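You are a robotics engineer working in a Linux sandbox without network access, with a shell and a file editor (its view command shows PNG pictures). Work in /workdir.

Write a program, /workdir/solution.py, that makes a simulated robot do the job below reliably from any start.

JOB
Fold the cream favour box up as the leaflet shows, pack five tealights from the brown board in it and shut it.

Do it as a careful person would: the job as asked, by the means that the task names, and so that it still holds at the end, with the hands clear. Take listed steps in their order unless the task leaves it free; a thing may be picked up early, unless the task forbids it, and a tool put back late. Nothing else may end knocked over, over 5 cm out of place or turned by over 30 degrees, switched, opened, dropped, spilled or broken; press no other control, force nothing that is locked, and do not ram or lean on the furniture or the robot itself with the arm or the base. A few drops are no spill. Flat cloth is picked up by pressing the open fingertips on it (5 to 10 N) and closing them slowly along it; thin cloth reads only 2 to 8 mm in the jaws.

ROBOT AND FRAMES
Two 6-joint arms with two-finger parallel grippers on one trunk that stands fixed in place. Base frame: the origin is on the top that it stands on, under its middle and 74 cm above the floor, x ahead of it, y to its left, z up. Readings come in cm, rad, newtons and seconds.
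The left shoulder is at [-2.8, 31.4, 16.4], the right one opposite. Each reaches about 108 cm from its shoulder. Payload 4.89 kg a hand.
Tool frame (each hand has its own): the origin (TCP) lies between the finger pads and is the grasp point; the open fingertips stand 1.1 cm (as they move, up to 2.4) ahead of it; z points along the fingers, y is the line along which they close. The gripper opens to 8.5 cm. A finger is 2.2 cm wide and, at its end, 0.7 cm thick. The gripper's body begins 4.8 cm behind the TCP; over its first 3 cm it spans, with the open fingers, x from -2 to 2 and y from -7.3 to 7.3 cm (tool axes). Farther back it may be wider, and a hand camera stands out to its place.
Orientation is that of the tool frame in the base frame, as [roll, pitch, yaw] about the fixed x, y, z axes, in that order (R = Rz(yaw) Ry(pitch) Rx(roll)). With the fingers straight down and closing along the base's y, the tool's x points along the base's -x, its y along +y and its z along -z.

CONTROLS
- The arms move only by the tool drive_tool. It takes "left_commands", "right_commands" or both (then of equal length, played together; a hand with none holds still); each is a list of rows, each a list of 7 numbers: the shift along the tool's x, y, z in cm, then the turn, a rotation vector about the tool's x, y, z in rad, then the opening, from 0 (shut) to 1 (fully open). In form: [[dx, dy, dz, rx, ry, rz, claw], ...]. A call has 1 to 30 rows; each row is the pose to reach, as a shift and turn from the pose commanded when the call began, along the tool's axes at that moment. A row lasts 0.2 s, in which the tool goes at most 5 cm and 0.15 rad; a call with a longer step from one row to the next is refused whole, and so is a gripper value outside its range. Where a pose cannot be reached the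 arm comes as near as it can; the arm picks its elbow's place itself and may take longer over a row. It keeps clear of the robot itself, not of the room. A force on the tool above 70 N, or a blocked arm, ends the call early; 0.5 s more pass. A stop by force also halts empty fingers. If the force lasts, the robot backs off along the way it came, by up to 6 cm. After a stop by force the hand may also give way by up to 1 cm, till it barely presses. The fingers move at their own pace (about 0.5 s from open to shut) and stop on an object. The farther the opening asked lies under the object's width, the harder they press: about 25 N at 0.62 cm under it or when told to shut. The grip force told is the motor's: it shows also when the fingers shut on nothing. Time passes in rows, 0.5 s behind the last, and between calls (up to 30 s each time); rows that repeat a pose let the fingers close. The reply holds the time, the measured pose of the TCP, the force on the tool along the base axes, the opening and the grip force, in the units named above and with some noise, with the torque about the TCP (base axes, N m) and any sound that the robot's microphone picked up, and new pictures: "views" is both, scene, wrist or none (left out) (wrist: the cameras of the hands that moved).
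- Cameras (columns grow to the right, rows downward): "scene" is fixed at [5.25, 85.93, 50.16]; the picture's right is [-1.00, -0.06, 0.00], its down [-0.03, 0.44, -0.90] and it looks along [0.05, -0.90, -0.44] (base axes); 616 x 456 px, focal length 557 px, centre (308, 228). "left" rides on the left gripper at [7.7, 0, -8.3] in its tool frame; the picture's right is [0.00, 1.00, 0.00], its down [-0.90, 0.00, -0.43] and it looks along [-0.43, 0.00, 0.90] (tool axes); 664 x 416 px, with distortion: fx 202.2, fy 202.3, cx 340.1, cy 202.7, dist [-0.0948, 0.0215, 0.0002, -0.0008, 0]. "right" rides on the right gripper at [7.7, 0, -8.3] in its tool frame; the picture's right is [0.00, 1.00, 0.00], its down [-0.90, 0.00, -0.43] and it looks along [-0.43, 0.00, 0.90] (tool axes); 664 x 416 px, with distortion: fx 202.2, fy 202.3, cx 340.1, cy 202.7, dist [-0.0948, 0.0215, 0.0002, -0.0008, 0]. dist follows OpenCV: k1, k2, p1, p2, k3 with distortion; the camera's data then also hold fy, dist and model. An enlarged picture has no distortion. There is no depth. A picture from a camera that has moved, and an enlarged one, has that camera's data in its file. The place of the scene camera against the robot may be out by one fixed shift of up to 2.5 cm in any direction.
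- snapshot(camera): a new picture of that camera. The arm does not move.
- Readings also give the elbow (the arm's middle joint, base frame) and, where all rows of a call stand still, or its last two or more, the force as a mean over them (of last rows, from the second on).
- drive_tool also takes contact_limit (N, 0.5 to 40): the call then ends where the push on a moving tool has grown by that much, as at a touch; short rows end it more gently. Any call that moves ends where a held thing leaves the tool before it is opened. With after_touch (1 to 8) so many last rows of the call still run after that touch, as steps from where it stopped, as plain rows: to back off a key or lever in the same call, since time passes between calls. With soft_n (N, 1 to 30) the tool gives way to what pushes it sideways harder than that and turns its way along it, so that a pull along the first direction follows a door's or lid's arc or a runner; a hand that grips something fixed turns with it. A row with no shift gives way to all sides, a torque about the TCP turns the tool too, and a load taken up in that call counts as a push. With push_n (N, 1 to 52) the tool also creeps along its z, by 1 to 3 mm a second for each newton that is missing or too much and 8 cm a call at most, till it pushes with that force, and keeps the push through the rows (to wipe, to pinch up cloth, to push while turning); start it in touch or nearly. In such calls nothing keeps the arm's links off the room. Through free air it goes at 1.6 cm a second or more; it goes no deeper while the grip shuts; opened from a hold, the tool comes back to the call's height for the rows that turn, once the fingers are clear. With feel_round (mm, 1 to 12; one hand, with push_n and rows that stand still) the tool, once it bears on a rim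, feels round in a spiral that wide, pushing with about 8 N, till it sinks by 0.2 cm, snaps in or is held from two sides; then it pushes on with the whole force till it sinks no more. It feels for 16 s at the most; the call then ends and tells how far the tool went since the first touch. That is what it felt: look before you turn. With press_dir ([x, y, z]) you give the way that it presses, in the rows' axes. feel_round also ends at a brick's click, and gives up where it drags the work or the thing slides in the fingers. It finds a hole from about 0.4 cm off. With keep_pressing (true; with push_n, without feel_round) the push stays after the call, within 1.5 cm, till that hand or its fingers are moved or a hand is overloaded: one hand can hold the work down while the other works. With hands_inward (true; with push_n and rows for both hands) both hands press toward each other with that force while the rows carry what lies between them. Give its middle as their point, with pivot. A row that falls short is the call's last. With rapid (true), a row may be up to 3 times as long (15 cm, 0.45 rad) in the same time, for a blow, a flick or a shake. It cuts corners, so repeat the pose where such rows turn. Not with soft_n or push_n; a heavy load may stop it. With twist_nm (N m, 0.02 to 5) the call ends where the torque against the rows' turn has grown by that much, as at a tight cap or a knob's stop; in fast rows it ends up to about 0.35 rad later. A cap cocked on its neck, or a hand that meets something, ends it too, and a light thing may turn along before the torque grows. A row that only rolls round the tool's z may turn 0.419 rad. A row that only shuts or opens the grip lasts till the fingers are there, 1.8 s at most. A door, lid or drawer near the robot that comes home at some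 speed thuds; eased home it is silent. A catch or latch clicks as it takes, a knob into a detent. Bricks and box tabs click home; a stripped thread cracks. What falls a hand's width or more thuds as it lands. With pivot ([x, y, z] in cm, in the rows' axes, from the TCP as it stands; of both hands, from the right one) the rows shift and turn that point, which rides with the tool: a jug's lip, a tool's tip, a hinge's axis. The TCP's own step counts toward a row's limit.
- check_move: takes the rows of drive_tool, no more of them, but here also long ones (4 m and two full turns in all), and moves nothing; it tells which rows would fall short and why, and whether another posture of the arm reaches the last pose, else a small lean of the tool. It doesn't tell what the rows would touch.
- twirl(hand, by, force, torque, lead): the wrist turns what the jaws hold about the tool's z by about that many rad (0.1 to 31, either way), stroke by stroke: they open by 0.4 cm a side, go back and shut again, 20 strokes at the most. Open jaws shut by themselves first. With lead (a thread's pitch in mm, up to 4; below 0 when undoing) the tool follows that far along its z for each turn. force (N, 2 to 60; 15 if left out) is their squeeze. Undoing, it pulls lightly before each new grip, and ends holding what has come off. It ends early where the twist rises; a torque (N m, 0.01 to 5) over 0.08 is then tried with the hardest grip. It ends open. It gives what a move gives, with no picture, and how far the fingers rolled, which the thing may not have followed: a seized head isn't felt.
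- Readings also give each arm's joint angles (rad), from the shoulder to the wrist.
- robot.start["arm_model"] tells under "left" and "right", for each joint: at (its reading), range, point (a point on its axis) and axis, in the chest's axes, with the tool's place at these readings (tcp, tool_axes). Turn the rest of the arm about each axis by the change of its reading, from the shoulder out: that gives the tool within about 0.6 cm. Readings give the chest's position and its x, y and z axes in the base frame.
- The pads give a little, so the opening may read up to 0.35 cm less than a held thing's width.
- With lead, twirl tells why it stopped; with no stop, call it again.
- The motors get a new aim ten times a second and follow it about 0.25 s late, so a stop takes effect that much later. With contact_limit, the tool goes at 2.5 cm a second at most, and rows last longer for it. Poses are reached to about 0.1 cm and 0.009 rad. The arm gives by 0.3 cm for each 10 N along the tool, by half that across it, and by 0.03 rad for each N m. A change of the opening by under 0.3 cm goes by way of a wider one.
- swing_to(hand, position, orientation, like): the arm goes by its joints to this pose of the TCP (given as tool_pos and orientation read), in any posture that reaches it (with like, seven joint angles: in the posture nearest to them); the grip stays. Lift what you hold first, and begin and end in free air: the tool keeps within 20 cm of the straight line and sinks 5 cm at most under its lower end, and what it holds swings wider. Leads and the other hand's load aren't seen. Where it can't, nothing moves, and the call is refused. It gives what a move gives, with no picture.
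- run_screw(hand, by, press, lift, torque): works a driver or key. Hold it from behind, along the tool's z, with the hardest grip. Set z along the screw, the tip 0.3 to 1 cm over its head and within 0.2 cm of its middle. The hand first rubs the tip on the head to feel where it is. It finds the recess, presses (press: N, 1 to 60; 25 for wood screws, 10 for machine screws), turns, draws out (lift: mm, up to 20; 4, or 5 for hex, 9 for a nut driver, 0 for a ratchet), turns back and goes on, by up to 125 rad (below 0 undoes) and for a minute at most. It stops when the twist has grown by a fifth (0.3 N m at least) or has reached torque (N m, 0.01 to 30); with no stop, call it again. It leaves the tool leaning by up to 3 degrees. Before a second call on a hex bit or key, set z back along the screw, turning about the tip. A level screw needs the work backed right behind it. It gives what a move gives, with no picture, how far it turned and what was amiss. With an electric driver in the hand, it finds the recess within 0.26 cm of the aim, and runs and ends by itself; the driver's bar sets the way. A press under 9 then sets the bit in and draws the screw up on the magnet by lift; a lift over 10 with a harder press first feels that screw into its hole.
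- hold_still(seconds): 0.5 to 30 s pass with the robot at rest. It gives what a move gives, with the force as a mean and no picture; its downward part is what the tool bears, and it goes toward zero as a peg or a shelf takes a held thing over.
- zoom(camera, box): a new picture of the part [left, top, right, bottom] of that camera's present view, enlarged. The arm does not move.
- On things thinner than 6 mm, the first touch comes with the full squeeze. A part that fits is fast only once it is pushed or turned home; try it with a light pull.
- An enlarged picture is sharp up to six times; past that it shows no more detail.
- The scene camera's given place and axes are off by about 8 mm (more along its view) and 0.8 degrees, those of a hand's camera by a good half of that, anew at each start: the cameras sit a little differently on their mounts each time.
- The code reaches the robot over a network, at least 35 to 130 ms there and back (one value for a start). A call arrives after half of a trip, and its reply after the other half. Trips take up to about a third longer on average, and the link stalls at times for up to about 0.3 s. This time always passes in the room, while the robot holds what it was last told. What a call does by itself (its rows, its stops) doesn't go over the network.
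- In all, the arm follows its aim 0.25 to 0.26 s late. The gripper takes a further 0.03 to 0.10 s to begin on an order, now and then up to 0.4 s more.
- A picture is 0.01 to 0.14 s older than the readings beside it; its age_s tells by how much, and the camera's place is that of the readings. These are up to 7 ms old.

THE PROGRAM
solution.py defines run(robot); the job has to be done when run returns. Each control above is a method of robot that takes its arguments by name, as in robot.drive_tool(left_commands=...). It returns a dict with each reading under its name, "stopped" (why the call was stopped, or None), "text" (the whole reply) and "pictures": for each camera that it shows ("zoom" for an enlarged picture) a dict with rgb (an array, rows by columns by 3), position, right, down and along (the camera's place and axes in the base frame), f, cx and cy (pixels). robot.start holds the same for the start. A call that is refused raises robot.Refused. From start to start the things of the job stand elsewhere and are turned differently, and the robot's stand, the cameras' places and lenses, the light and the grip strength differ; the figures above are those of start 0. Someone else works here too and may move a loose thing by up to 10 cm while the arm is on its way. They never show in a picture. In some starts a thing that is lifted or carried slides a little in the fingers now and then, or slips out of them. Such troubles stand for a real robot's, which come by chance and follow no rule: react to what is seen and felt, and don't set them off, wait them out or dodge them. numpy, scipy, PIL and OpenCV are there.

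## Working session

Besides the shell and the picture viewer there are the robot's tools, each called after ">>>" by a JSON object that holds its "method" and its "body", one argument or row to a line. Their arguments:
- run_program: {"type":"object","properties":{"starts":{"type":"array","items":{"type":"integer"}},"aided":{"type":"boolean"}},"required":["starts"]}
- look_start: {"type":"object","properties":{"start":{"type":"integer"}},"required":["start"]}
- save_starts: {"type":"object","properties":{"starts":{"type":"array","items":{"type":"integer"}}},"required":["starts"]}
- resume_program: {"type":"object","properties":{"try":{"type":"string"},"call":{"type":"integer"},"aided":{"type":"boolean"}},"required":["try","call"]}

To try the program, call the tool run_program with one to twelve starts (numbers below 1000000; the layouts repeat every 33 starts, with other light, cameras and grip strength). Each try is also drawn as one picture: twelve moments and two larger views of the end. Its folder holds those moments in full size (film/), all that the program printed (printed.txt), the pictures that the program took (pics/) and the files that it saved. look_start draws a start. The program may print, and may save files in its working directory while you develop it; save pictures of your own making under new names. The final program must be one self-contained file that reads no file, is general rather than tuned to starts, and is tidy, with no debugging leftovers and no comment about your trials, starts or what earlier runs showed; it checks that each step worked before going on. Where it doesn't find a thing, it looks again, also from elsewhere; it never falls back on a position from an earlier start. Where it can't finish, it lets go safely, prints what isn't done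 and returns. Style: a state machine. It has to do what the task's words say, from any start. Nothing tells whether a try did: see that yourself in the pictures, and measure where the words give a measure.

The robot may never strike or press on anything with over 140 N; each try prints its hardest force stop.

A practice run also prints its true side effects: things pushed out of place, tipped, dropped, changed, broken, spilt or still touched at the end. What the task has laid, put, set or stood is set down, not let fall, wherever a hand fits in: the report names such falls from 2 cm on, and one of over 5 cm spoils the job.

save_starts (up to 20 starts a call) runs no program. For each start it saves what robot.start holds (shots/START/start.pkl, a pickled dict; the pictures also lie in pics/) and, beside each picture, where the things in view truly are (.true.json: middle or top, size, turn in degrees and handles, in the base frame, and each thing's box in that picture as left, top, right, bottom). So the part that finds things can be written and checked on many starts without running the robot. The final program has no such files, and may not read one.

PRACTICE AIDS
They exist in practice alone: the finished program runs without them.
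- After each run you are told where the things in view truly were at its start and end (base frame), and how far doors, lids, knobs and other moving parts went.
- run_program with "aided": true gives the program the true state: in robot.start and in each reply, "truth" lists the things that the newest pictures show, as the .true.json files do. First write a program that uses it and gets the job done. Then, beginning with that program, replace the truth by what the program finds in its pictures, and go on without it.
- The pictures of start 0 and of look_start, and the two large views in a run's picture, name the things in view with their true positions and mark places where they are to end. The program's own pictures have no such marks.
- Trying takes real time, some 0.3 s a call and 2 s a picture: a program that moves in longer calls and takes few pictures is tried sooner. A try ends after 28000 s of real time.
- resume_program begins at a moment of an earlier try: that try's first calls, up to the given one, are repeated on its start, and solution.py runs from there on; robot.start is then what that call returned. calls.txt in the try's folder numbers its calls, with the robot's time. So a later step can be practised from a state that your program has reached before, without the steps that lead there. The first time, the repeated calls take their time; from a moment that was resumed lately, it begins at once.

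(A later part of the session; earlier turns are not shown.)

```bash
cd /workdir; cat src/d_plan.py
```

```text
# ---------------------------------------------------------------- planning the folds
# A Mark says where the working fingertip's leading corner is to be, in the box frame.

Mark = namedtuple('Mark', 'point state width normal roll lean', defaults=(0., None, 0., 0.))
HOVER, WALL_HEIGHT, WALL_MIDDLE = 9, 5.6, -6.7
# How far a panel is bent, and where it then comes to rest.
BENDS = {**dict.fromkeys(SIDES, (161, 90)), **dict.fromkeys(EARS, (150, 87)),
         **dict.fromkeys(WINGS, (166, 92)), 'flap': (133, 76)}
LID_FLAT = {'back wall': 0, 'lid': 0}


def shifted_mark(mark, step):
    return mark._replace(point=mark.point + step)


def hovering(mark):
    return mark._replace(point=np.r_[mark.point[:2], max(HOVER, mark.point[2] + 3)])


class Task:
    """Something to do at the box. A stance is a vector of the choices left free, within self.bounds;
    self.swept are the box's points during the work."""

    leeway = 1.5  # added to the gap round the swept points

    def clearance(self, room, side, place, stances, floor):
        """The smallest gap that each stance leaves; those under floor need not be exact."""
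        raise NotImplementedError

    def plan(self, room, place, rng):
        """The best (clearance, stance, working side) with the box at a place."""
        swept, best = room.box_gap(place[None], self.swept)[0] + self.leeway, (-20, None, 0)
        for side in (1, -1) if place[1] > 0 else (-1, 1):
            if best[0] < min(1.9, swept) > 0:
                found = search(lambda stances, floor: self.clearance(room, side, place, stances, floor),
                               *self.bounds, rng, [600] + [160] * 11, 2.2, -5)
                best = max(best, (min(found[0], swept), found[1], side), key=lambda option: option[0])
        return best


class Ways:
    """Where the box can be slid to: a grid of places round the present one, and the cost of getting
    to each. The flat blank, which is dragged under the fingertips, cannot be turned."""

    def __init__(self, room):
        self.room, self.maps = room, {}
        turns = np.arange(-180, 181, 6) if standing_sides(room.state) else [0]
        self.places = room.box + vec(*np.meshgrid(1.5 * np.arange(-16, 17), 1.5 * np.arange(-24, 25), turns, indexing='ij'))
        self.here = 16, 24, len(turns) // 2
        gap = np.minimum(self.gaps(box_points(room.state)), room.table_gap(self.places) - 7)
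        step = np.where(gap > min(.3, gap[self.here] - .3), 1 + 3 * np.maximum(1.5 - gap, 0), np.inf)
        self.cost = np.full(gap.shape, np.inf)
        self.cost[self.here] = 0
        for _ in range(60):
            self.cost = np.minimum(self.cost, ndimage.minimum_filter(self.cost, 3, mode='nearest') + step)

    def gaps(self, points):
        """The room round these points of the box at every place, read from a half-centimetre map of each level."""
        levels, steps = np.round(points[:, 2]), np.arange(-140, 141) / 2
        cells = (self.room.box * [1, 1, 0] + vec(*np.meshgrid(steps, steps, indexing='ij'), 0)).reshape(-1, 3)
        for z in set(levels) - set(self.maps):
            self.maps[z] = self.room.box_gap(cells, z * Z[None]).reshape(len(steps), -1)
        indices = np.round(2 * to_world(self.places[0, 0] * Z, points)[..., :2]).astype(int) + 140
        return np.dstack([least(*(self.maps[z][i - 48:i + 49:3, j - 72:j + 73:3] for (i, j), z in zip(turned, levels)))
                          for turned in indices])

    def way_to(self, index):
        way, neighbours = [np.array(index)], np.indices((3, 3, 3)).reshape(3, -1).T - 1
        while self.cost[tuple(way[-1])] > 0:
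            near = np.clip(way[-1] + neighbours, 0, np.subtract(self.cost.shape, 1))
            way.append(near[np.argmin(self.cost[tuple(near.T)] + .01 * norm(near - self.here))])
        return self.places[tuple(np.array(way[::-1]).T)]

    def choices(self, task):
        """Ways to places worth trying for a task: near, roomy and well ahead of the robot, and unlike those tried."""
        x, y, _ = components(self.places)
        gap, index = self.gaps(task.swept) + task.leeway, self.here
        badness = np.where(gap < 1, np.inf, .04 * self.cost + .2 * np.maximum(22 - x, 0)
                           + .1 * np.maximum(abs(y) - 6, 0) + 2 * np.maximum(2.3 - gap, 0))
        while True:
            distance = norm((self.places - self.places[index]) * [1, 1, .25])
            badness += np.where(distance < 2.5, np.inf, 2 * np.maximum(1 - distance / 14, 0))
            index = np.unravel_index(badness.argmin(), badness.shape)
            if np.isinf(badness[index]):
                return
            yield self.way_to(index)


class Fold(Task):
    """A two-handed fold. Its stance: where along the edge the finger works, its lean outward and
    sideways, its roll; where the other hand presses, its lean and roll."""

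    def __init__(self, name, out, marks, along=(0, 0), hold=(-6.5, 6.5, -4.5, 4.5), lean=(-10, -2),
                 rolls=(90, 270), offset=5., on_wall=False, guided=()):
        self.name, self.out, self.across = name, out, cross(Z, out)
        self.marks, self.held = marks + [mark for mark, _ in guided], len(marks)
        self.guides = [point for _, point in guided]
        self.rolls, self.offset, self.on_wall = np.array(rolls, float), offset, on_wall
        self.hover = 5 if on_wall else HOVER
        self.bounds = np.array([along, lean, (-25, 25), (0, len(rolls) - .001), hold[:2], hold[2:],
                                (-.6, .6), (-.6, -.2 if on_wall else .6), (-180, 180)], float).T
        shapes = [box_points(mark.state) for mark in self.marks]
        self.swept = thinned(np.concatenate(shapes))
        self.shapes = [raised(shape) for shape in shapes]
        self.swept_held = thinned(np.concatenate(self.shapes[:self.held]))
        if on_wall:
            self.swept_held = np.r_[self.swept_held[self.swept_held[:, 2] > 6.5], [-50 * Z]]

    def work(self, stance, mark):
        """The working hand's pose. As it rolls for a pinch, it also comes upright."""
        tilt = np.tan(np.radians(stance[..., 1:3] * [1 - mark.roll / 90, 1] + [mark.lean, 0]))
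        roll = self.rolls[stance[..., 3].astype(int)] + mark.roll * np.sign(stance[..., 3] - 2)
        R = frame(-Z - tilt @ [self.out, self.across], rot_z(roll) @ self.out)
        corners = TIP_CORNERS @ np.swapaxes(R, -1, -2)
        if mark.normal is None:
            lead = np.take_along_axis(corners, (corners @ (self.out + Z)).argmin(-1)[..., None, None], -2)[..., 0, :]
            lead = lead - mark.width / 2 * R[..., 1] * np.sign(R[..., 1] @ self.out)[..., None]
        else:
            reach = (corners @ mark.normal).max(-1) + np.maximum(0, -2 * R[..., 2] @ mark.normal)
            lead = reach[..., None] * mark.normal
        return tip_at(mark.point - lead + stance[..., :1] * abs(self.across), R, mark.width)

    @staticmethod
    def other_tip(stance, toward):
        """The other hand's axes, and its fingertip's corner that leads in a direction."""
        R = frame(-vec(stance[..., 6], stance[..., 7], 1), rot_z(stance[..., 8]) @ Y)
        corners = TIP_CORNERS @ np.swapaxes(R, -1, -2)
        return R, np.take_along_axis(corners, (corners @ toward).argmax(-1)[..., None, None], -2)[..., 0, :]

    def hold(self, stance, height=0.):
        """The other hand's pose as it presses on flat card, or with its lowest corner on the front wall."""
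        R, lowest = self.other_tip(stance, -Z)
        point = vec(stance[..., 4], stance[..., 5], (WALL_HEIGHT if self.on_wall else CARD) + height)
        return tip_at(point - lowest * [0, self.on_wall, 1], R, 0.)

    def guide(self, stance, point):
        """The other hand's pose as it pushes the lid's flap inward."""
        R, lead = self.other_tip(stance, Y - .2 * Z)
        return tip_at(point + stance[..., 4:5] * X - lead * [0, 1, 1], R, 0.)

    @staticmethod
    def reach(room, side, place, pose, shape, last):
        """An arm's spheres at a pose, the room round them, and its last joint's angle."""
        q, usable = inverse(side, pose_at(place, pose))
        spheres = forward(side, q, pose.w)[1]
        card = gaps(spheres[:, HAND:last], RADII[HAND:last], to_world(place, shape), 0)
        gap = least(room.arm_gap(spheres), room.light_gap(spheres), 2 * card if last is None else card + 2)
        return spheres, np.where(usable, gap, -20), q[:, 5]

    def clearance(self, room, side, place, stances, floor):
        lean = norm(stances[:, 6:8])
        cost = .15 * lean ** 2 + 1e-4 * stances[:, 2] ** 2
        line = (self.marks[0].point + stances[:, :1] * abs(self.across)) @ self.across
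        holder, gap, _ = self.reach(room, -side, place, self.hold(stances), self.swept_held, None)
        gap = least(gap, 2.5, 9 - 10 * lean, 2 + self.offset - abs(stances[:, 4:6] @ self.across[:2] - line))
        gap = np.minimum(gap, self.reach(room, -side, place, self.hold(stances, self.hover), self.shapes[0], None)[1] + .7)
        for pose in (self.hold(stances), self.work(stances, self.marks[0]))[:2 if self.marks[0].point[2] < 1 else 1]:
            gap = np.minimum(gap, room.table_gap(pose_at(place, pose).p) - .5)
        rows, rolls = np.arange(len(stances)), np.zeros(len(stances))
        for i, (mark, shape) in enumerate(zip(self.marks, self.shapes)):
            rows = rows[gap[rows] - cost[rows] > floor]
            if len(rows):
                worker, free, roll = self.reach(room, side, place, self.work(stances[rows], mark), shape, TIPS)
                free, rolls[rows] = np.where(i * abs(roll - rolls[rows]) > i * 3.2, -20, free), roll
                if i >= self.held:
                    holder[rows], room_left, _ = self.reach(
                        room, -side, place, self.guide(stances[rows], self.guides[i - self.held]), shape, TIPS)
                    free = np.minimum(free, room_left)
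                gap[rows] = least(gap[rows], free, arm_gap(worker, holder[rows]))
        return gap - cost


class Edge:
    """Marks for a finger that works at the free edge of a panel. Under upright the edge rests against
    the finger's side, past upright the fingertip bears on the panel's outer face."""

    def __init__(self, name, state):
        self.name, self.state, self.panel = name, state, PANELS[name]

    def bent(self, angle, wall):
        if self.name == 'inner wall':
            return {**self.state, 'front wall': wall, 'wall top': angle * .55, 'inner wall': angle * .45}
        if self.name == 'lid':
            return {**self.state, 'back wall': wall, 'lid': angle}
        state = {**self.state, self.name: angle}
        if self.name.endswith('side') and angle > 135:
            state.update({ear: 2 * (135 - angle) for ear in PANELS if PANELS[ear].parent == self.name})
        return state

    def __call__(self, angle, wall=0., overlap=1.1, push=0.):
        state, panel = self.bent(angle, wall), self.panel
        past = angle + wall > 90
        point = folded(self.name, panel.hinge + (panel.length - overlap * past) * panel.out, state)
        if not past:
            point[2] = max(point[2] - overlap, .1 if angle and overlap > .5 else -.1)
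        return Mark(point - push * panel.out, state)


def flap_fold(name, state):
    edge, now, top = Edge(name, {**state, **LID_FLAT} if name in LID_FLAPS else state), state.get(name, 0), BENDS[name][0]
    marks = [edge(now, push=-1), edge(60), edge(110), edge(top), hovering(edge(now, push=-1)), hovering(edge(75, push=-1))]
    along = (18.7, 20.7) if name.endswith('wing') else (-5, 5)
    hold = (-6.5, 6.5, -4.5, 4.5) if name.endswith('side') else (-6, 6, 13.5, 22)
    return Fold(name, edge.panel.out, marks, along, hold)


class PinchFold(Fold):
    """The fingers hold a standing panel from above, at a point of the blank, and turn with it."""

    def __init__(self, name, panel, point, up, state, angles, **options):
        self.panel, self.point, self.up, self.state = panel, point + CARD / 2 * Z, up, state
        self.now, self.top, self.rest = angles
        marks = [self.mark(self.now, 2.5), *(self.mark(angle) for angle in np.linspace(self.now, self.top, 5)[1:]),
                 hovering(self.mark(self.now, 2.5)), hovering(self.mark(self.rest, 2.5))]
        super().__init__(name, up, marks, lean=(0, 0), rolls=(0, 180), offset=30, **options)

    def bent(self, angle):
        return {**self.state, self.name: angle}

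    def mark(self, angle, width=0.):
        state = self.bent(angle)
        point, higher, beside = folded(self.panel, [self.point, self.point + self.up, self.point + Z], state)
        return Mark(point, state, width, frame(point - higher, beside - point))

    def work(self, stance, mark):
        lean = frame(vec(sind(stance[..., 2]), 0, cosd(stance[..., 2])), Y)
        R = mark.normal @ lean @ rot_z(self.rolls[stance[..., 3].astype(int)])
        return tip_at(mark.point, R, CARD)._replace(w=mark.width)


class EarFold(PinchFold):
    """Held like this, an ear does not push its side over."""

    def __init__(self, name, state):
        self.name, self.side = name, PANELS[name].parent
        up = PANELS[self.side].out
        hold = (-6.5, 6.5, -4.5, 10) if 'front' in name else (-6.5, 6.5, -10, 4.5)
        super().__init__(name, name, 11.7 * up + 10.3 * PANELS[name].out, up, state,
                         (state.get(name, 0), *BENDS[name]), hold=hold)

    def bent(self, angle):
        return {**super().bent(angle), self.side: np.interp(angle - self.now, (0, 30), (self.state[self.side], 89))}


class BackFold(PinchFold):
    """Lifts the lid by a wing. That breaks the back wall's crease, which a push on the lid would not."""

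    def __init__(self, wing, state):
        self.name, up = 'back wall', PANELS[wing].out
        super().__init__(self.name, wing, 10.3 * up + 19.6 * Y, up, state, (state.get(self.name, 0), 62, 28),
                         hold=(-7, 7, WALL_MIDDLE, WALL_MIDDLE), on_wall=True)


def crease_mark(state, *angles):
    """Shut fingers on the inner wall, so near its crease that the narrow wall top bends instead."""
    state = {**state, **dict(zip(FRONT, angles))}
    return Mark(folded('inner wall', PANELS['inner wall'].hinge - .7 * Y, state), state, roll=90)


def pinch_mark(state, y, z, width, lean=0.):
    """The inner finger's pad at (y, z), the outer one beyond the front wall."""
    return Mark(vec(0, y + .65, z), {**state, 'front wall': 90, 'wall top': 90, 'inner wall': 45}, width,
                roll=90, lean=lean)


def front_fold(state):
    edge, (wall, bend) = Edge('inner wall', state), front_angles(state)
    first, behind = edge(bend, wall, push=-1), crease_mark(state, 20, 10, 5)
    marks = [first, edge(70), edge(70, 40), edge(70, 86), hovering(first)] if wall < 30 else []
    marks += [hovering(behind)._replace(roll=45), hovering(behind), behind, crease_mark(state, 90, 90, 28),
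              pinch_mark(state, -5.8, 6.2, 2.8, 30), pinch_mark(state, -2.6, 4.4, 4.2),
              pinch_mark(state, -5.8, 1, 1), hovering(pinch_mark(state, -5, 0, 3))]
    return Fold('inner wall', -Y, marks, (-2, 2), (-6.5, 6.5, 1.5, 5), (-8, -1), (90, 270, 90, 270), 6)


def lid_mark(state, lid, flap=None):
    """The finger on the closing lid; it leans away to leave room at the flap."""
    share = np.clip((lid - 15) / 25, 0, 1)
    return Edge('lid', {**state, 'flap': flap or state['flap']})(lid, 91, 1.9 + .7 * share)._replace(lean=22 * share)


def flap_point(lid, flap, distance=3.):
    return folded('flap', PANELS['flap'].hinge + distance * Y, {'back wall': 90, 'lid': lid, 'flap': flap})


def lid_fold(state):
    edge, lid, wall = Edge('lid', state), state.get('lid', 0), state.get('back wall', 0)
    first = edge(lid, wall, 3.5, -2)
    marks = [first, edge(lid, (wall + 90) / 2, 2.5), edge(max(lid, 12), 90, 1.9), lid_mark(state, 42), hovering(first)]
    guided = [(lid_mark(state, 56), flap_point(56, 45)), (lid_mark(state, 56, 108), flap_point(56, 108)),
              (lid_mark(state, 74, 110), flap_point(74, 110, 2.1)), (lid_mark(state, 90, 90), vec(0, -11, 10)),
              (hovering(lid_mark(state, 90, 90)), vec(0, -11, 10))]
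    return Fold('lid', Y, marks, (-2, 2), (-5, 5, WALL_MIDDLE, WALL_MIDDLE), offset=11, on_wall=True, guided=guided)
```

```bash
cd /workdir; cat src/e_fold.py
```

```text
# ---------------------------------------------------------------- folding

def rolled_over(pose):
    return pose._replace(R=pose.R * [-1, -1, 1])


class Folder:
    """Carries out the folds."""

    def __init__(self, rig, eyes):
        self.rig, self.room, self.eyes = rig, rig.room, eyes
        self.fold = self.stance = self.holder = None
        self.worker, self.tries, self.clicked = rig.arms[0], Counter(), False

    def box_grips(self, heading):
        """Ways to take hold of the box, each as its awkwardness and poses from above down to the hold:
        a pinch on a raised side, or two fingertips pressed on the flat card."""
        state = self.room.state
        for name, lean in product(standing_sides(state), (0, -15, 15, -30, 30)):
            out = PANELS[name].out
            R = rot(X, lean) @ rot(Y, out[0] * (90 - state[name]) * .7) @ frame(-Z, X)
            grip = tip_at(folded(name, 11.3 * out + CARD / 2 * Z, state), R, 0.)
            ready = grip._replace(w=3.)
            yield abs(lean) / 30, [shifted(ready, 7 * Z), shifted(ready, 3 * Z), ready, grip]
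        if not standing_sides(state):
            for y, turn, lean in product((0, 4, 17), (0, 45, 90, 135), (0, -18, 18)):
                across = rot_z(turn) @ unit(cross(Z, heading + .01 * X))
                R = rot(across, lean) @ frame(-Z, across)
                yield (abs(lean) / 40 + y / 20 + sind(turn) / 2,
                       [tip_at(vec(0, y, z + 1.1 * abs(sind(lean))), R, 5.) for z in (HOVER, 1.5, .5, -.3)])

    def shift_plan(self, way):
        """The best (clearance, arm, poses) for taking the box along a way."""
        rig, best = self.rig, (-20, -20, None, None)
        for cost, grip in sorted(self.box_grips(to_local(way[0], way[-1:] * [1, 1, 0])[0]), key=lambda grip: grip[0]):
            for poses, arm in product((grip, [rolled_over(pose) for pose in grip]), rig.arms):
                path = ([pose_at(way[0], pose) for pose in poses] + [pose_at(place, poses[-1]) for place in way]
                        + [pose_at(way[-1], pose) for pose in poses[::-1]])
                backed = poses[-1].w == 0 or self.room.table_gap(np.array([pose.p for pose in path])).min() > 2
                if backed and best[0] < 2.5 - cost:
                    gap = min(2.5, rig.path_gap(arm, path))
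                    best = max(best, (gap - cost, gap, arm, path), key=lambda option: option[0])
        return best[1:]

    def shift_legs(self, way, most=3):
        """A way as legs (arm, poses, place reached), each as long as a hand can follow; empty if that fails."""
        for share in (1, .65, .35)[:3 if most > 1 else 1]:
            end = int(np.ceil(share * (len(way) - 1)))
            gap, arm, path = self.shift_plan(way[:end + 1])
            if gap > .5:
                rest = self.shift_legs(way[end:], most - 1) if end < len(way) - 1 else []
                return [(arm, path, way[end])] + rest if rest or end == len(way) - 1 else []
        return []

    def shift_box(self, arm, path, place):
        rig = self.rig
        DEV.log(' shift', arm.name, len(path) - 8, self.room.box, '->', place)  #DEV
        rig.make_way(arm, path)
        rig.travel(arm, path[0])
        self.eyes.confirm_box([arm], .6)
        if rig.play({arm: path[1:3]}, contact_limit=12):
            raise Trouble('something is under the hand')
        rig.play({arm: path[3:4]}, .4, wait=3)
        rig.play({arm: path[4:-3]}, 1.6, .06)
        rig.play({arm: path[-3:-2]}, wait=3)
        rig.play({arm: path[-2:]})
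        self.room.box = place
        self.eyes.view_box(arm)

    def better_place(self, tasks, least_value):
        """The legs of a way to a place where one of the tasks has more room than least_value."""
        ways, legs = Ways(self.room), []
        for task, choices in [(task, ways.choices(task)) for task in tasks] * (24 // len(tasks)):
            way = next(choices, None) if least_value < 1.7 else None
            if way is not None:
                value = task.plan(self.room, way[-1], self.rig.rng)[0]
                found = self.shift_legs(way) if value > least_value else []
                DEV.log('  at', way[-1], task.name, round(value, 1), len(found))  #DEV
                if found:
                    legs, least_value = found, value
        return legs

    def make_room(self, make_tasks):
        """Plan one of some tasks, moving the box if there is no room for any: (task, stance, working arm)."""
        rig, room = self.rig, self.room
        for need in np.linspace(1.3, .5, 6):
            tasks, best = make_tasks(room.state), (-np.inf,)
            for task in tasks:
                if best[0] < need:
                    value, stance, side = task.plan(room, room.box, rig.rng)
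                    DEV.log(' plan', task.name, round(value, 1), side, stance if value > 0 else '')  #DEV
                    best = max(best, (value, task, stance, rig.arms[side > 0]), key=lambda option: option[0])
            legs = self.better_place(tasks, max(best[0], 0) + .3) if best[0] < need else []
            if legs:
                self.shift_box(*legs[0])
            elif best[0] > .3:
                return best[1:]
            else:
                break
        raise Trouble('there is no room to work')

    def take_stance(self, make_folds):
        """Press the card down and bring the working hand over the start of a fold."""
        rig, room = self.rig, self.room
        fold, stance, _ = self.fold, self.stance, self.worker = self.make_room(make_folds)
        holder = self.holder = rig.other(self.worker)
        down = [pose_at(room.box, fold.hold(stance, height)) for height in (fold.hover, 3, -.7)]
        rig.make_way(holder, down)
        rig.travel(holder, down[0])
        self.eyes.confirm_box([holder], .3 if fold.on_wall else .8)
        rig.play({holder: down[1:2]})
        touched = rig.play({holder: down[2:]}, wait=1, contact_limit=4) or holder.force[2] > 4
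        if not touched or holder.pose.p[2] > down[2].p[2] + 1.5:
            raise Trouble('the card is not at the expected height')
        DEV.log(' touch', holder.pose.p[2] - down[2].p[2] - .7, holder.force)  #DEV
        holder.holding = True
        if fold.name in LID_FLAPS:
            room.state, room.worked = {**room.state, **LID_FLAT}, room.worked | set(LID_FLAT)
        for _ in range(2):
            sink = np.clip(((30 if fold.on_wall else 35) - holder.force[2]) / STIFFNESS, -.3, .8)
            rig.play({holder: [shifted(holder.aim, -sink * Z)]}, .4, wait=1)
        rig.travel(self.worker, self.poses([hovering(fold.marks[0])])[0])
        self.eyes.confirm_box(rig.arms, 1.2)
        if holder.force[2] < 14:
            raise Trouble('the hand that holds the box down has slipped')
        room.worked |= {name for mark in fold.marks for name in mark.state if mark.state[name] != room.state.get(name, 0)}
        self.tries[fold.name] += 1

    def poses(self, marks, offset=0.):
        return [pose_at(self.room.box, self.fold.work(self.stance, mark._replace(point=mark.point + offset)))
                for mark in marks]

    def follow(self, marks, offset=0., **options):
        """Take the working finger through marks. Returns the force on it in the box's axes."""
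        self.rig.play({self.worker: self.poses(marks, offset)}, **options)
        return self.worker.force @ rot_z(self.room.box[2])

    def let_go(self):
        holder = self.holder
        holder.holding = False
        self.rig.play({holder: [shifted(holder.aim, rise * Z) for rise in (.7, 1.4, self.fold.hover + .5)]})

    def press_edge(self, mark, offset, force):
        """Press the finger against a panel's edge. Returns the offset from the marks that gives this force."""
        out = self.fold.out
        for _ in range(4):
            push = self.follow([mark], offset, step=.6, wait=1) @ out
            DEV.say(self, 'preload')  #DEV
            offset = offset + out * (push - force) / STIFFNESS
            if push > 4:
                return offset
        raise Trouble('the edge is not where it was seen')

    def lift_edge(self, edge, first_top):
        """Raise a flat panel's edge: press against it, carry it up by friction, and grip lower."""
        low = edge(0, overlap=.1, push=-.9)
        felt = self.follow([shifted_mark(low, 1.5 * Z), shifted_mark(low, .4 * Z), low], wait=1)
        offset = self.press_edge(edge(0, overlap=.1, push=.45), np.clip(felt[2] - 3, -4, 10) / STIFFNESS * Z, 16)
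        angles = [a for a in (0, 0, 3, 7, 12, 17, 22, 28, 34, 41, 48) if a <= first_top]
        self.follow([edge(a, overlap=.1, push=.45) for a in angles], offset, wait=1)
        DEV.say(self, 'stroke 1')  #DEV
        overlap = .55 + .11 * edge.panel.length
        self.follow([edge(a, overlap=.1, push=-.8) for a in (first_top - 5, 22)] + [edge(12, 0, overlap, -1)], offset)
        offset = self.press_edge(edge(12, 0, overlap, .3), offset, 10)
        self.follow([edge(a, 0, overlap, .3) for a in (12, 17, 23, 29, 36, 43, 50)], offset)
        DEV.say(self, 'stroke 2')  #DEV

    def catch_edge(self, edge, angle, wall=0.):
        """Set the finger under the edge of a panel that already stands up."""
        self.follow([shifted_mark(edge(angle, wall, push=-1.2), 2 * Z), edge(angle, wall, push=-1.2), edge(angle, wall)])

    def fold_flap(self, names):
        self.take_stance(lambda state: [flap_fold(name, state) for name in names])
        name = self.fold.name
        top, rest = BENDS[name]
        edge, now = Edge(name, self.room.state), self.room.state.get(name, 0)
        if now < 20:
            self.lift_edge(edge, 34)
        else:
            self.catch_edge(edge, min(now - 5, 75))
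        self.follow([edge(a) for a in np.linspace(np.clip(now, 55, 80), top, 14)], wait=1)
        self.rig.call('hold_still', seconds=9)
        DEV.say(self, 'over')  #DEV
        away = edge(rest - 15, push=-1)
        self.follow([edge(a) for a in np.linspace(top, rest, 7)] + [away, hovering(away)])
        self.room.state = {**edge.bent(min(top, 155), 0), name: rest}
        self.let_go()

    def pinch_fold(self, make_folds):
        self.take_stance(make_folds)
        fold = self.fold
        self.follow([shifted_mark(fold.mark(fold.now, 2.5), 3 * Z)])
        if self.rig.play({self.worker: self.poses([fold.mark(fold.now, 2.5)])}, contact_limit=8):
            raise Trouble('a finger met the card')
        self.follow([fold.mark(fold.now)], wait=3)
        DEV.say(self, 'gripped')  #DEV
        self.follow([fold.mark(angle) for angle in np.linspace(fold.now, fold.top, 20)], wait=1)
        self.rig.call('hold_still', seconds=8)
        DEV.say(self, 'ear over' if 'ear' in fold.name else 'lifted back')  #DEV
        self.follow([fold.mark(angle) for angle in np.linspace(fold.top, fold.rest, 9)])
        loose = fold.mark(fold.rest, 2.5)
        self.follow([loose], wait=2)
        self.follow([shifted_mark(loose, -3 * loose.normal[:, 2]), shifted_mark(hovering(loose), -3 * loose.normal[:, 2])])
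        self.room.state = fold.bent(fold.rest)
        self.let_go()

    def turn_ear(self, names):
        self.pinch_fold(lambda state: [EarFold(name, state) for name in names])

    def raise_back(self):
        self.pinch_fold(lambda state: [BackFold(wing, state) for wing in WINGS])

    def fold_front(self):
        self.take_stance(lambda state: [front_fold(state)])
        state = self.room.state
        if front_closed(state):
            self.straddle(state)
        elif state.get('front wall', 0) < 30:
            self.raise_front(state)
            self.roll_over(state, 42, 22, 18)
        else:
            self.roll_over(state, *(state.get(name, 0) for name in FRONT))
        self.tuck_tabs(state)
        self.room.state = {**state, **LATCHED}
        self.let_go()

    def raise_front(self, state):
        edge, (wall, bend) = Edge('inner wall', state), front_angles(state)
        if wall + bend < 15:
            self.lift_edge(edge, 48)
        else:
            self.catch_edge(edge, bend - 5, wall)
        self.follow([edge(a, wall) for a in (56, 63, 70)] + [edge(70, a) for a in np.linspace(wall, 86, 11)], wait=15)
        DEV.say(self, 'up')  #DEV
        self.follow([edge(*angles) for angles in ((58, 80), (48, 70), (38, 58), (28, 45), (20, 33), (12, 25))])
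        behind = hovering(crease_mark(state, 20, 10, 5))
        self.follow([behind._replace(roll=roll, width=0.) for roll in range(0, 91, 15)])

    def roll_over(self, state, wall, top, inner):
        """Push the front wall upright and bend its top square; bent less, it would keep the tabs out of
        their slots. The fingers stay shut meanwhile, as a single one would curl. Then, while the inner
        finger keeps the wall up, the outer one comes down behind it."""
        behind = crease_mark(state, 20, 10, 5)
        rising = np.linspace([wall - 10, top, inner], [91, max(top, 35), max(inner, 28)], 7)
        self.follow([hovering(behind), behind] + [crease_mark(state, *angles) for angles in rising]
                    + [crease_mark(state, 92, angle, 28) for angle in (55, 75)], wait=1)
        DEV.say(self, 'crease')  #DEV
        for y, wait in ((-5.95, 1), (-5.6, 8)):
            self.follow([pinch_mark(state, y, 6.05, 0.)], step=.4, wait=2)
            DEV.say(self, 'relax')  #DEV
            self.follow([pinch_mark(state, -5.9, 4.5, 0.)], step=.4, wait=wait)
            DEV.say(self, 'flat')  #DEV
        self.follow([pinch_mark(state, -5.8, *mark) for mark in (
            (5.1, 0.), (5.7, 0.), (6.2, 0.), (6.2, .9), (6.2, 1.9), (6.2, 2.8), (6.2, 2.8), (6.2, 2.8, 15), (6.2, 2.8, 30))])
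        DEV.say(self, 'trap')  #DEV
        self.follow([pinch_mark(state, *mark) for mark in (
            (-5.1, 6.2, 2.8, 30), (-4.45, 6.2, 2.8, 30), (-3.9, 5.9, 3.2, 25), (-3.4, 5.6, 3.6, 20),
            (-2.76, 5.1, 4.1, 10), (-2.6, 4.4, 4.22, 0))])
        DEV.say(self, 'catch')  #DEV
        self.follow([pinch_mark(state, y, z, y + 6.86) for y, z in ((-2.85, 3.4), (-3.25, 2.5), (-3.7, 1.8))])

    def straddle(self, state):
        """Set the fingers on either side of the doubled front wall."""
        self.follow([hovering(pinch_mark(state, -4.2, 7.5, 4.))], wait=2)
        self.follow([pinch_mark(state, -4.2, z, 3.4) for z in (4, 2)])

    def tuck_tabs(self, state):
        """Pinch the two walls together low down, where the fingers have most leverage, then press the tabs home."""
        def pinch(*points):
            self.follow([pinch_mark(state, y, z, y + 6.86) for y, z in points], wait=1)

        self.rig.sounds = ''
        for attempt in range(3):
            if attempt:
                self.straddle(state)
            for _ in range(3):
                pinch((-4.2, 1.35))
                DEV.say(self, 'low')  #DEV
                pinch((-4.7, 1.3), (-5.3, 1.45), (-5.9, 1.6))
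                self.follow([pinch_mark(state, -6.38, 1.7, 0.)], wait=3)
                DEV.say(self, 'shut')  #DEV
                if self.worker.pose.w < 1.15:
                    break
            else:
                raise Trouble('the inner wall does not come down')
            self.follow([pinch_mark(state, -6.05, z, .65) for z in (1.6, 1.3, 1 - .2 * attempt)], wait=2)
            DEV.say(self, 'down')  #DEV
            self.follow([pinch_mark(state, -5, 1.2, 2.7)], wait=2)
            DEV.say(self, 'loose')  #DEV
            self.follow([pinch_mark(state, -5, 7.5, 2.7)])
            if self.rig.sounds.count('click') < 2:
                self.follow([pinch_mark(state, -6.2, 7.5, 0.)], wait=2)
                self.follow([pinch_mark(state, -6.2, z, 0.) for z in (6.2, 5.7, 5.3, 5, 4.6 - .2 * attempt)], wait=2)
                DEV.say(self, 'home')  #DEV
                self.follow([pinch_mark(state, -6.2, z, 0.) for z in (6, 7.5)])
            self.clicked = 'click' in self.rig.sounds
            if self.clicked:
                break
        self.follow([hovering(pinch_mark(state, -5, 7.5, 0.))])

    def shut_lid(self):
        """The back wall comes up first, so that the wings pass over the ears. The other hand then bends
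        the flap in past the front wall; its spring against that wall is what keeps the lid shut."""
        self.take_stance(lambda state: [lid_fold(state)])
        state, rig, helper = self.room.state, self.rig, self.holder
        edge, start = Edge('lid', state), (state.get('lid', 0), state.get('back wall', 0), 3.5)

        def guide(*points):
            return [pose_at(self.room.box, self.fold.guide(self.stance, point)) for point in points]

        self.follow([edge(*start, -2), edge(*start)])
        upright = max(start[0], 12), 92, 1.9
        self.follow([edge(*mark) for mark in np.linspace(start, upright, 6)[1:]]
                    + [lid_mark(state, angle) for angle in np.linspace(upright[0], 44, 7)[1:]], step=1.2)
        rig.call('hold_still', seconds=9)
        DEV.say(self, 'lid 44')  #DEV
        helper.holding = False
        rig.play({helper: [shifted(helper.aim, rise * Z) for rise in (.6, 1, 1.4)]}, wait=1)
        rig.play({helper: guide(vec(0, -9.5, 6.5), vec(0, -9.5, 11.5))})
        DEV.say(self, 'lid free')  #DEV
        rig.play({self.worker: self.poses([lid_mark(state, angle) for angle in (48, 52, 56)])}, contact_limit=12)
        DEV.say(self, 'lid 56')  #DEV
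        rig.play({helper: guide(*(flap_point(56, angle) for angle in np.linspace(min(state['flap'] - 10, 90), 108, 6)))}, wait=1)
        DEV.say(self, 'lid bent')  #DEV
        for angle, distance in ((62, 3), (68, 2.8), (74, 2.1)):
            rig.play({self.worker: self.poses([lid_mark(state, angle)]), helper: guide(flap_point(angle, 110, distance))}, contact_limit=12)
            DEV.say(self, f'lid guided {angle}')  #DEV
        rig.play({helper: guide(vec(0, -7.5, 7), vec(0, -11, 10))})
        DEV.say(self, 'lid alone')  #DEV
        for angle in (82, 88, 91):
            rig.play({self.worker: self.poses([lid_mark(state, angle)])}, contact_limit=12)
            DEV.say(self, f'lid {angle}')  #DEV
        rig.call('hold_still', seconds=3)
        self.room.state = {**state, **SHUT}
        self.follow([hovering(lid_mark(state, 90))])

    def press_lid(self):
        """Push a lid down again that stands ajar with its flap inside."""
        rig, room = self.rig, self.room
        paths = [[pose_at(room.box, tip_at(vec(0, -3, z), rot_z(yaw) @ frame(-Z, Y), 0.)) for z in (14, WALL_HEIGHT - .4)]
                 for yaw in range(0, 360, 45)]
        self.tries['pressing'] += 1
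        _, arm, path = max(((rig.path_gap(arm, path), arm, path) for arm in rig.arms for path in paths), key=lambda option: option[0])
        rig.make_way(arm, path)
        rig.travel(arm, path[0])
        self.eyes.confirm_box([arm], 1.5)
        rig.play({arm: path[1:]}, contact_limit=12)
        rig.call('hold_still', seconds=8)
        rig.play({arm: path[:1]})
        room.state, room.worked, self.worker = {**room.state, **SHUT}, set(LID_FLAT), arm
```

```bash
cd /workdir; cat src/f_pack.py src/g_job.py src/z_dev.py
```

```text
# ---------------------------------------------------------------- packing
# A tealight is lowered where there is room and slid to its place: (the way the fingers close, path).

SPOTS = [(0, [(5.2, 0)]), (90, [(0, 1.5), (1.5, 3.6), (2.7, 3.6)]), (90, [(-2.6, .5), (-2.8, 3.6), (-2, 3.6)]),
         (0, [(-5.8, .1), (-5.2, .1)]), (90, [(0, -2.5)])]
GRIP_DEPTH, CARRY_HEIGHT, LIGHT_MIDDLE = 1.2, 7.2, LIGHT_HEIGHT / 2 * Z


def free_spot(packed):
    """The next spot that the packed tealights leave free, or else the roomiest place that the hand can reach."""
    def gap(spot):
        yaw, path = spot
        fingers = path[0] + np.outer([1, -1], [-sind(yaw), cosd(yaw)]) * (LIGHT_RADIUS + .4)
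        return min(gaps(np.array(path[:1]), LIGHT_RADIUS, others, LIGHT_RADIUS) + .3,
                   gaps(np.array(path[-1:]), LIGHT_RADIUS, others, 1.3), gaps(fingers, .3, others, LIGHT_RADIUS))

    others = np.array([*packed, (0, 50)])
    spare = ([(90, [point[:2]]) for point in grid(np.arange(-2.8, 3, .4), np.arange(-2.5, 3.2, .4))]
             + [(0, [(x, 0)]) for x in np.arange(-5.6, 6, .4)])
    spot = next((spot for spot in SPOTS if gap(spot) > 0), max(spare, key=gap))
    if gap(spot) < 0:
        raise Trouble('there is no room in the box')
    return spot


def light_grip(foot, yaw, lean, width=0.):
    """The pose that holds a tealight standing at foot."""
    R = rot_z(yaw) @ frame(vec(sind(lean), 0, -cosd(lean)), Y)
    return tip_at(foot + (LIGHT_HEIGHT - GRIP_DEPTH) * Z, R, 2 * LIGHT_RADIUS)._replace(w=width)


class Placing(Task):
    """One tealight's way into the box. Its stance: which tealight, the hand's roll as it takes it,
    its lean, and which way round it stands in the box."""

    leeway = 9

    def __init__(self, room, spot):
        self.name, (self.yaw, self.path) = 'tealight', spot
        self.feet = room.lights - LIGHT_MIDDLE
        self.bounds = np.array([(0, len(self.feet) - .001), (-180, 180), (-30, 30), (0, 1.999)]).T
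        self.swept = box_points(room.state)

    def take(self, stance, height=0., width=6.5):
        return light_grip(self.feet[stance[..., 0].astype(int)] + height * Z, stance[..., 1], stance[..., 2], width)

    def put(self, stance, point, height=CARD, width=0.):
        return light_grip(vec(*point, height), self.yaw + 180 * stance[..., 3].astype(int), stance[..., 2], width)

    def clearance(self, room, side, place, stances, floor):
        def arm(pose):
            q, usable = inverse(side, pose)
            spheres = forward(side, q, pose.w)[1]
            return q, spheres, np.where(usable, room.arm_gap(spheres), -20)

        box, idle = to_world(place, raised(self.swept)), forward(-side, np.array([1.7, -.12, .7, .58, 1.57, 0]))[1]
        neighbours = np.array([np.r_[np.delete(room.lights, i, 0), [-50 * Z]] for i in range(len(self.feet))])
        taking, spheres, gap = arm(self.take(stances))
        hand, radii = spheres[:, HAND:], RADII[HAND:]
        gap = least(gap + .5, arm_gap(spheres, idle) + .5, arm(self.take(stances, 12))[2] + .5, gaps(hand, radii, box, 0) + 1.5,
                    gaps(hand, radii, neighbours[stances[:, 0].astype(int)], 2.1) + 2)
        for point, height in ((self.path[-1], CARD), (self.path[0], CARD), (self.path[0], CARRY_HEIGHT + 3)):
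            pose = self.put(stances, point, height, 5.)
            putting, spheres, free = arm(pose_at(place, pose))
            finger = pose.p - (WALL_HEIGHT - 3) * pose.R[..., 2] / -pose.R[:, 2:, 2]
            gap = least(gap, free, gaps(spheres[:, HAND:FINGERS], RADII[HAND:FINGERS], box, 0) + 1.5,
                        1.5 + 3 * ([7.1, 4.9] - abs(finger[:, :2])).min(1))
        return np.minimum(gap, 2.6 - .03 * abs(stances[:, 2]) - .03 * abs(taking - putting)[:, 5])


class Packer:
    """Carries tealights into the box."""

    def __init__(self, folder):
        self.folder, self.rig, self.room, self.eyes = folder, folder.rig, folder.room, folder.eyes
        self.arm = self.origin = None  # the hand that holds a tealight, and where it took it

    def carry(self, goal):
        """Straight and level if that way is free."""
        arm, rig = self.arm, self.rig
        start, turn = arm.aim, turn_between(arm.aim.R, goal.R)
        line = [Pose(start.p + (goal.p - start.p) * t, start.R @ Rotation.from_rotvec(turn * t).as_matrix(), 0.)
                for t in np.linspace(0, 1, 16)]
        spheres = rig.spheres_at(arm, line)[0]
        if min(rig.path_gap(arm, line), arm_gap(spheres, rig.other(arm).spheres()).min()) > 1:
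            rig.play({arm: [goal]}, 3.)
        else:
            DEV.log(' carry by route')  #DEV
            rig.travel(arm, goal)
        self.check_hold()

    def check_hold(self):
        DEV.log('  held', self.arm.pose.w, self.arm.force)  #DEV
        if self.arm.pose.w < 1.5:
            self.origin = None
            raise Trouble('the tealight is not in the fingers')

    def take(self, task, stance):
        rig, arm, index = self.rig, self.arm, int(stance[0])
        for height, tolerance in ((12, 1.5), (2.5, .7)):
            rig.play({arm: [task.take(stance, height)]})
            task.feet[index] = self.eyes.find_light(arm, task.feet[index] + LIGHT_MIDDLE, tolerance) - LIGHT_MIDDLE
        if rig.play({arm: [task.take(stance, 2.5), task.take(stance)]}, contact_limit=6):
            raise Trouble('a finger met something')
        rig.play({arm: [task.take(stance, width=0.)]}, wait=3)
        self.origin, self.room.lights = arm.aim, np.delete(self.room.lights, index, 0)
        rig.play({arm: [task.take(stance, 1, 0.), task.take(stance, CARRY_HEIGHT - task.feet[index, 2], 0.)]}, 2.5)
        self.check_hold()

    def lower(self, pose):
        """Bring the tealight down until it stands. Returns how much higher than the pose that is."""
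        self.rig.play({self.arm: [shifted(pose, -.1 * Z)]}, contact_limit=4)
        self.check_hold()
        return self.arm.pose.p[2] - pose.p[2]

    def release(self):
        arm, self.origin = self.arm, None
        opened = arm.aim._replace(w=arm.pose.w + .65)
        self.rig.play({arm: [opened]}, wait=3)
        self.rig.play({arm: [shifted(opened, rise * Z) for rise in (1.2, 3, 10)]})

    def pack_one(self, spot):
        def put(*arguments):
            return pose_at(room.box, task.put(stance, *arguments))

        rig, room = self.rig, self.room
        task, stance, arm = self.folder.make_room(lambda state: [Placing(room, spot)])
        self.arm = self.folder.worker = arm
        rig.make_way(arm, [task.take(stance), task.take(stance, 14), put(task.path[0]), put(task.path[0], 14)])
        rig.travel(arm, task.take(stance, 12))
        self.take(task, stance)
        self.carry(put(task.path[0], CARRY_HEIGHT))
        self.eyes.confirm_box([arm], 1.5)
        rig.play({arm: [put(task.path[0], CARRY_HEIGHT)]})
        early = self.lower(put(task.path[0]))
        DEV.log(' down', round(early, 2))  #DEV
        if early > GRIP_DEPTH:
            raise Trouble('something is under the tealight')
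        floor = CARD + early + .05
        rig.play({arm: [put(point, floor + .12) for point in task.path] + [put(task.path[-1], floor)]}, 1., wait=1)
        self.release()

    def put_back(self):
        """Return a tealight that is still in the fingers."""
        if self.origin:
            above = shifted(self.origin, CARRY_HEIGHT * Z)
            self.rig.play({self.arm: [shifted(self.arm.aim, (above.p[2] - self.arm.aim.p[2]) * Z)]})
            self.carry(above)
            self.lower(shifted(self.origin, -BOARD[2] * Z))
            self.release()


# ---------------------------------------------------------------- the job

TEALIGHTS = 5
# The least angle of a fold that is good, and of one that will do once it has been bent twice.
ENOUGH = {**dict.fromkeys(SIDES, (72, 55)), **dict.fromkeys(EARS, (72, 60)), **dict.fromkeys(WINGS, (82, 70)),
          'flap': (62, 50), 'back wall': (14, -90)}
MOST_TRIES, MOST_TROUBLES, MOST_TIME = 4, 14, 2600


class Job:
    """The state machine: each state is a method that returns the next one. Every piece of work ends in
    inspect, which looks at the result and chooses what to do next; any trouble leads to recover."""

    def __init__(self, robot):
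        self.room = Room()
        self.rig = Rig(robot, self.room)
        self.eyes = Eyes(self.rig)
        self.folder = Folder(self.rig, self.eyes)
        self.packer = Packer(self.folder)
        self.tries, self.packed = self.folder.tries, []
        self.surveys, self.just_surveyed, self.calibrated = 0, False, False

    def run(self):
        state = self.start
        while state:
            DEV.log('==', state.__name__, DEV.clock())  #DEV
            try:
                state = state()
            except Exception as trouble:
                print(f'{state.__name__}: {trouble}')
                DEV.trouble(trouble)  #DEV
                self.tries['troubles'] += 1
                state = self.recover

    def start(self):
        self.rig.draw_in()
        return self.survey

    def survey(self):
        """Each survey in a row looks from another place."""
        self.surveys, self.just_surveyed = self.surveys + 1, True
        views = self.eyes.survey((27, 22, 17)[self.surveys % 3])
        if not self.calibrated:
            self.eyes.calibrate(views)
            self.calibrated = True
        return self.inspect

    def inspect(self):
        view = self.eyes.view_box(self.folder.worker)
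        if not self.just_surveyed:
            self.surveys = 0
            self.eyes.confirm_room(view)
        self.just_surveyed = False
        if front_closed(self.room.state) and lid_angle(self.room.state) < 60:
            seen = self.eyes.packed_lights(view)
            hidden = [light for light in self.packed if (norm(seen - light) > 3).all()]
            self.packed = [*seen, *hidden][:max(len(seen), TEALIGHTS - len(self.room.lights))]
            DEV.log('  packed', seen.round(1).tolist(), len(hidden), len(self.room.lights))  #DEV
        return self.next_work() if self.rig.time < MOST_TIME else self.finish

    def unbent(self, names):
        return [name for name in names if self.room.state.get(name, 0) < ENOUGH[name][self.tries[name] >= 2]]

    def next_work(self):
        """The first step of the leaflet that is not done."""
        def work(step, names):
            return step if max(self.tries[name] for name in names) < MOST_TRIES else self.finish

        state = self.room.state
        if not front_closed(state):
            if self.unbent(SIDES) and not any(self.tries[name] for name in EARS):
                return work(self.fold_side, self.unbent(SIDES))
            if self.unbent(EARS) and state.get('front wall', 0) < 30:
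                return work(self.turn_ear, self.unbent(EARS))
            return work(self.fold_front, ['inner wall'])
        if not self.folder.clicked and self.tries['inner wall'] < 2:
            return self.fold_front
        if lid_angle(state) < 60:
            if self.unbent(LID_FLAPS):
                return work(self.fold_lid_flap, self.unbent(LID_FLAPS))
            if len(self.packed) < TEALIGHTS and len(self.room.lights):
                return self.pack
            if len(self.packed) < TEALIGHTS and self.surveys < 3:
                return self.survey
            if self.unbent(['back wall']):
                return self.raise_back
        if lid_angle(state) < 150:
            return work(self.shut_lid, ['lid'])
        return self.finish if self.is_shut() else work(self.press_lid, ['pressing'])

    def is_shut(self):
        return lid_angle(self.room.state) > 172

    def fold_side(self):
        self.folder.fold_flap(self.unbent(SIDES))
        return self.inspect

    def turn_ear(self):
        self.folder.turn_ear(self.unbent(EARS))
        return self.inspect

    def fold_front(self):
        self.folder.fold_front()
        return self.inspect

    def fold_lid_flap(self):
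        self.folder.fold_flap(self.unbent(LID_FLAPS))
        return self.inspect

    def pack(self):
        spot = free_spot(self.packed)
        self.packer.pack_one(spot)
        self.packed.append(spot[1][-1])
        return self.inspect

    def raise_back(self):
        self.folder.raise_back()
        return self.inspect

    def shut_lid(self):
        self.folder.shut_lid()
        return self.settle

    def press_lid(self):
        self.folder.press_lid()
        return self.settle

    def settle(self):
        """Give the card time to spring back before it is judged."""
        self.rig.call('hold_still', seconds=20)
        return self.inspect

    def recover(self):
        """Let go of everything, the working hand first, and look at the table afresh."""
        for step in (self.packer.put_back, *(lambda arm=arm: self.rig.withdraw(arm)
                                             for arm in sorted(self.rig.arms, key=lambda arm: arm.holding))):
            try:
                step()
            except Trouble as trouble:
                print(f'recover: {trouble}')
                DEV.log('TROUBLE in recover', str(trouble)[:300])  #DEV
        self.packer.origin = None
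        return self.survey if self.tries['troubles'] < MOST_TROUBLES and self.rig.time < MOST_TIME else self.finish

    def finish(self):
        state = self.room.state
        undone = ([] if front_closed(state) else ['the tray is not folded']) + [
            f'the {name} is not folded' for name in LID_FLAPS if not self.tries['lid'] and self.unbent([name])]
        undone += [f'only {len(self.packed)} tealights are packed'] * (len(self.packed) < TEALIGHTS)
        undone += ['the lid is not shut'] * (not self.is_shut())
        print('Not done: ' + '; '.join(undone) if undone else 'The box is folded, packed and shut.')
        DEV.log('END', undone, DEV.clock(), dict(self.tries))  #DEV


def run(robot):
    Job(robot).run()
import pickle, time, os
np.set_printoptions(precision=2, suppress=True, linewidth=200)
class Dev:
    def __init__(s): s.f=open('log.txt','a'); s.n=0; s.truth={}; s.seen={}; s.tl=[]; s.t=0; s.k=0; s.last={}; s.text=''; s.t0=time.time(); s.rig=None
    def log(s,*a): print(*a,file=s.f,flush=True)
    def clock(s): return f'[{s.n}] t={s.t} cpu={time.process_time():.0f} real={time.time()-s.t0:.0f}'
    def trouble(s,e):
        import traceback; s.log('TROUBLE',str(e)[:300] if isinstance(e,Trouble) else 'BUG '+traceback.format_exc())
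    def extra(s,r):
        keys=('head pan','stops so far','time','left_','right_','chest','left joints','right joints','stopped in row')
        return ' | '.join(l for l in r['text'].split('\n') if not l.startswith(keys))[:200]
    def called(s,name,r):
        s.n+=1; s.t=r.get('time',s.t); s.text=r['text']
        if name=='drive_tool' and not r['stopped'] and s.extra(r): s.log('   note:',s.extra(r))
        if r.get('pictures'):
            T=r.get('truth') or []
            s.seen={t['name'].replace('cream favour ','').replace('box ','').replace('lid wing','wing').replace('lid flap','flap').replace('tuck flap','flap'):t for t in T}; s.truth.update(s.seen)
            s.tl=[t for t in T if t['name']=='tealight']
    def ang(s): return {k:t['now'] for k,t in s.seen.items() if 'now' in t}
    def place(s,n): t=s.truth[n]; return np.array([*t['centre'][:2],t['yaw']],float)
    def err(s,place):
        if 'box' not in s.seen: return ''
        e=place-s.place('box'); e[2]=(e[2]+180)%360-180; return f'e={e}'+' BADPOSE'*int(norm(e*[1,1,.25])>.45)
    def changes(s):
        a=s.ang(); c={k:v for k,v in a.items() if abs(v-s.last.get(k,0))>1.5}; s.last.update(c); return ' '.join(f'{k}={v}' for k,v in c.items())
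    def keep(s,tag,views,rig,**more):
        s.k+=1; room=rig.room; pickle.dump(dict(tag=tag,pictures={v.arm.name:v.picture for v in views},truth=s.truth,seen=list(s.seen),tl=s.tl,q=[a.q for a in rig.arms],poses=[tuple(a.pose) for a in rig.arms],
            cams={a.name:(a.camera_error,a.white) for a in rig.arms},state=dict(room.state),box=room.box,worked=room.worked,board=room.board,leaflet=room.leaflet,**more),open(f'v{s.k:03d}.pkl','wb'))
    def viewed(s,eyes,views,place,state):
        s.keep('view',views,eyes.rig,fit=(place,state),before=eyes.seen_state); tr=s.ang()
        got=' '.join(f'{k}={state.get(k,0):.0f}'+(f'/{tr[k]:.0f}'+'!!'*int(abs(tr[k]-state.get(k,0))>8) if k in tr else '') for k in PANELS if k in eyes.room.worked or abs(state.get(k,0)-eyes.seen_state.get(k,0))>5 or abs(state.get(k,0)-tr.get(k,state.get(k,0)))>8)
        s.changes(); s.log(s.clock(),f'v{s.k}',views[0].arm.name,place,s.err(place),f'q={eyes.model.quality(views,place,state):.2f}',got)
    def confirmed(s,eyes,views,place):
        s.keep('confirm',views,eyes.rig); s.log(f'  confirm v{s.k} d={place-eyes.room.box} q={eyes.model.quality(views,place,eyes.room.state):.2f}',s.err(place))
    def lit(s,expected,lights):
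        c=[np.array(t['centre']) for t in s.tl]; l=lights[norm(lights-expected).argmin()] if len(lights) else expected*np.nan
        s.log('  light d',l-expected,'e',min((l-x for x in c),key=norm) if c else '')
    def say(s,f,tag):
        a=f.worker; force=a.force@rot_z(f.room.box[2]); n=s.n; ex=s.extra(dict(text=s.text)); ch=''
        if s.verbose(tag): s.keep(tag,[f.eyes.view(a)],f.rig); ch=s.changes()
        s.log(f'  [{n}]',tag,'f',np.round([force@f.fold.out,force@f.fold.across,force[2]],1),'w',a.pose.w,'z',round(a.pose.p[2]+tip_length(a.pose.w)*a.pose.R[2,2],2),'hf',f.holder.force[2],ch,ex)
    def verbose(s,tag): return tag in ('up','crease','flat','trap','catch','shut','loose','lid 44','lid bent','lid alone','lid 91')
DEV=Dev()
```

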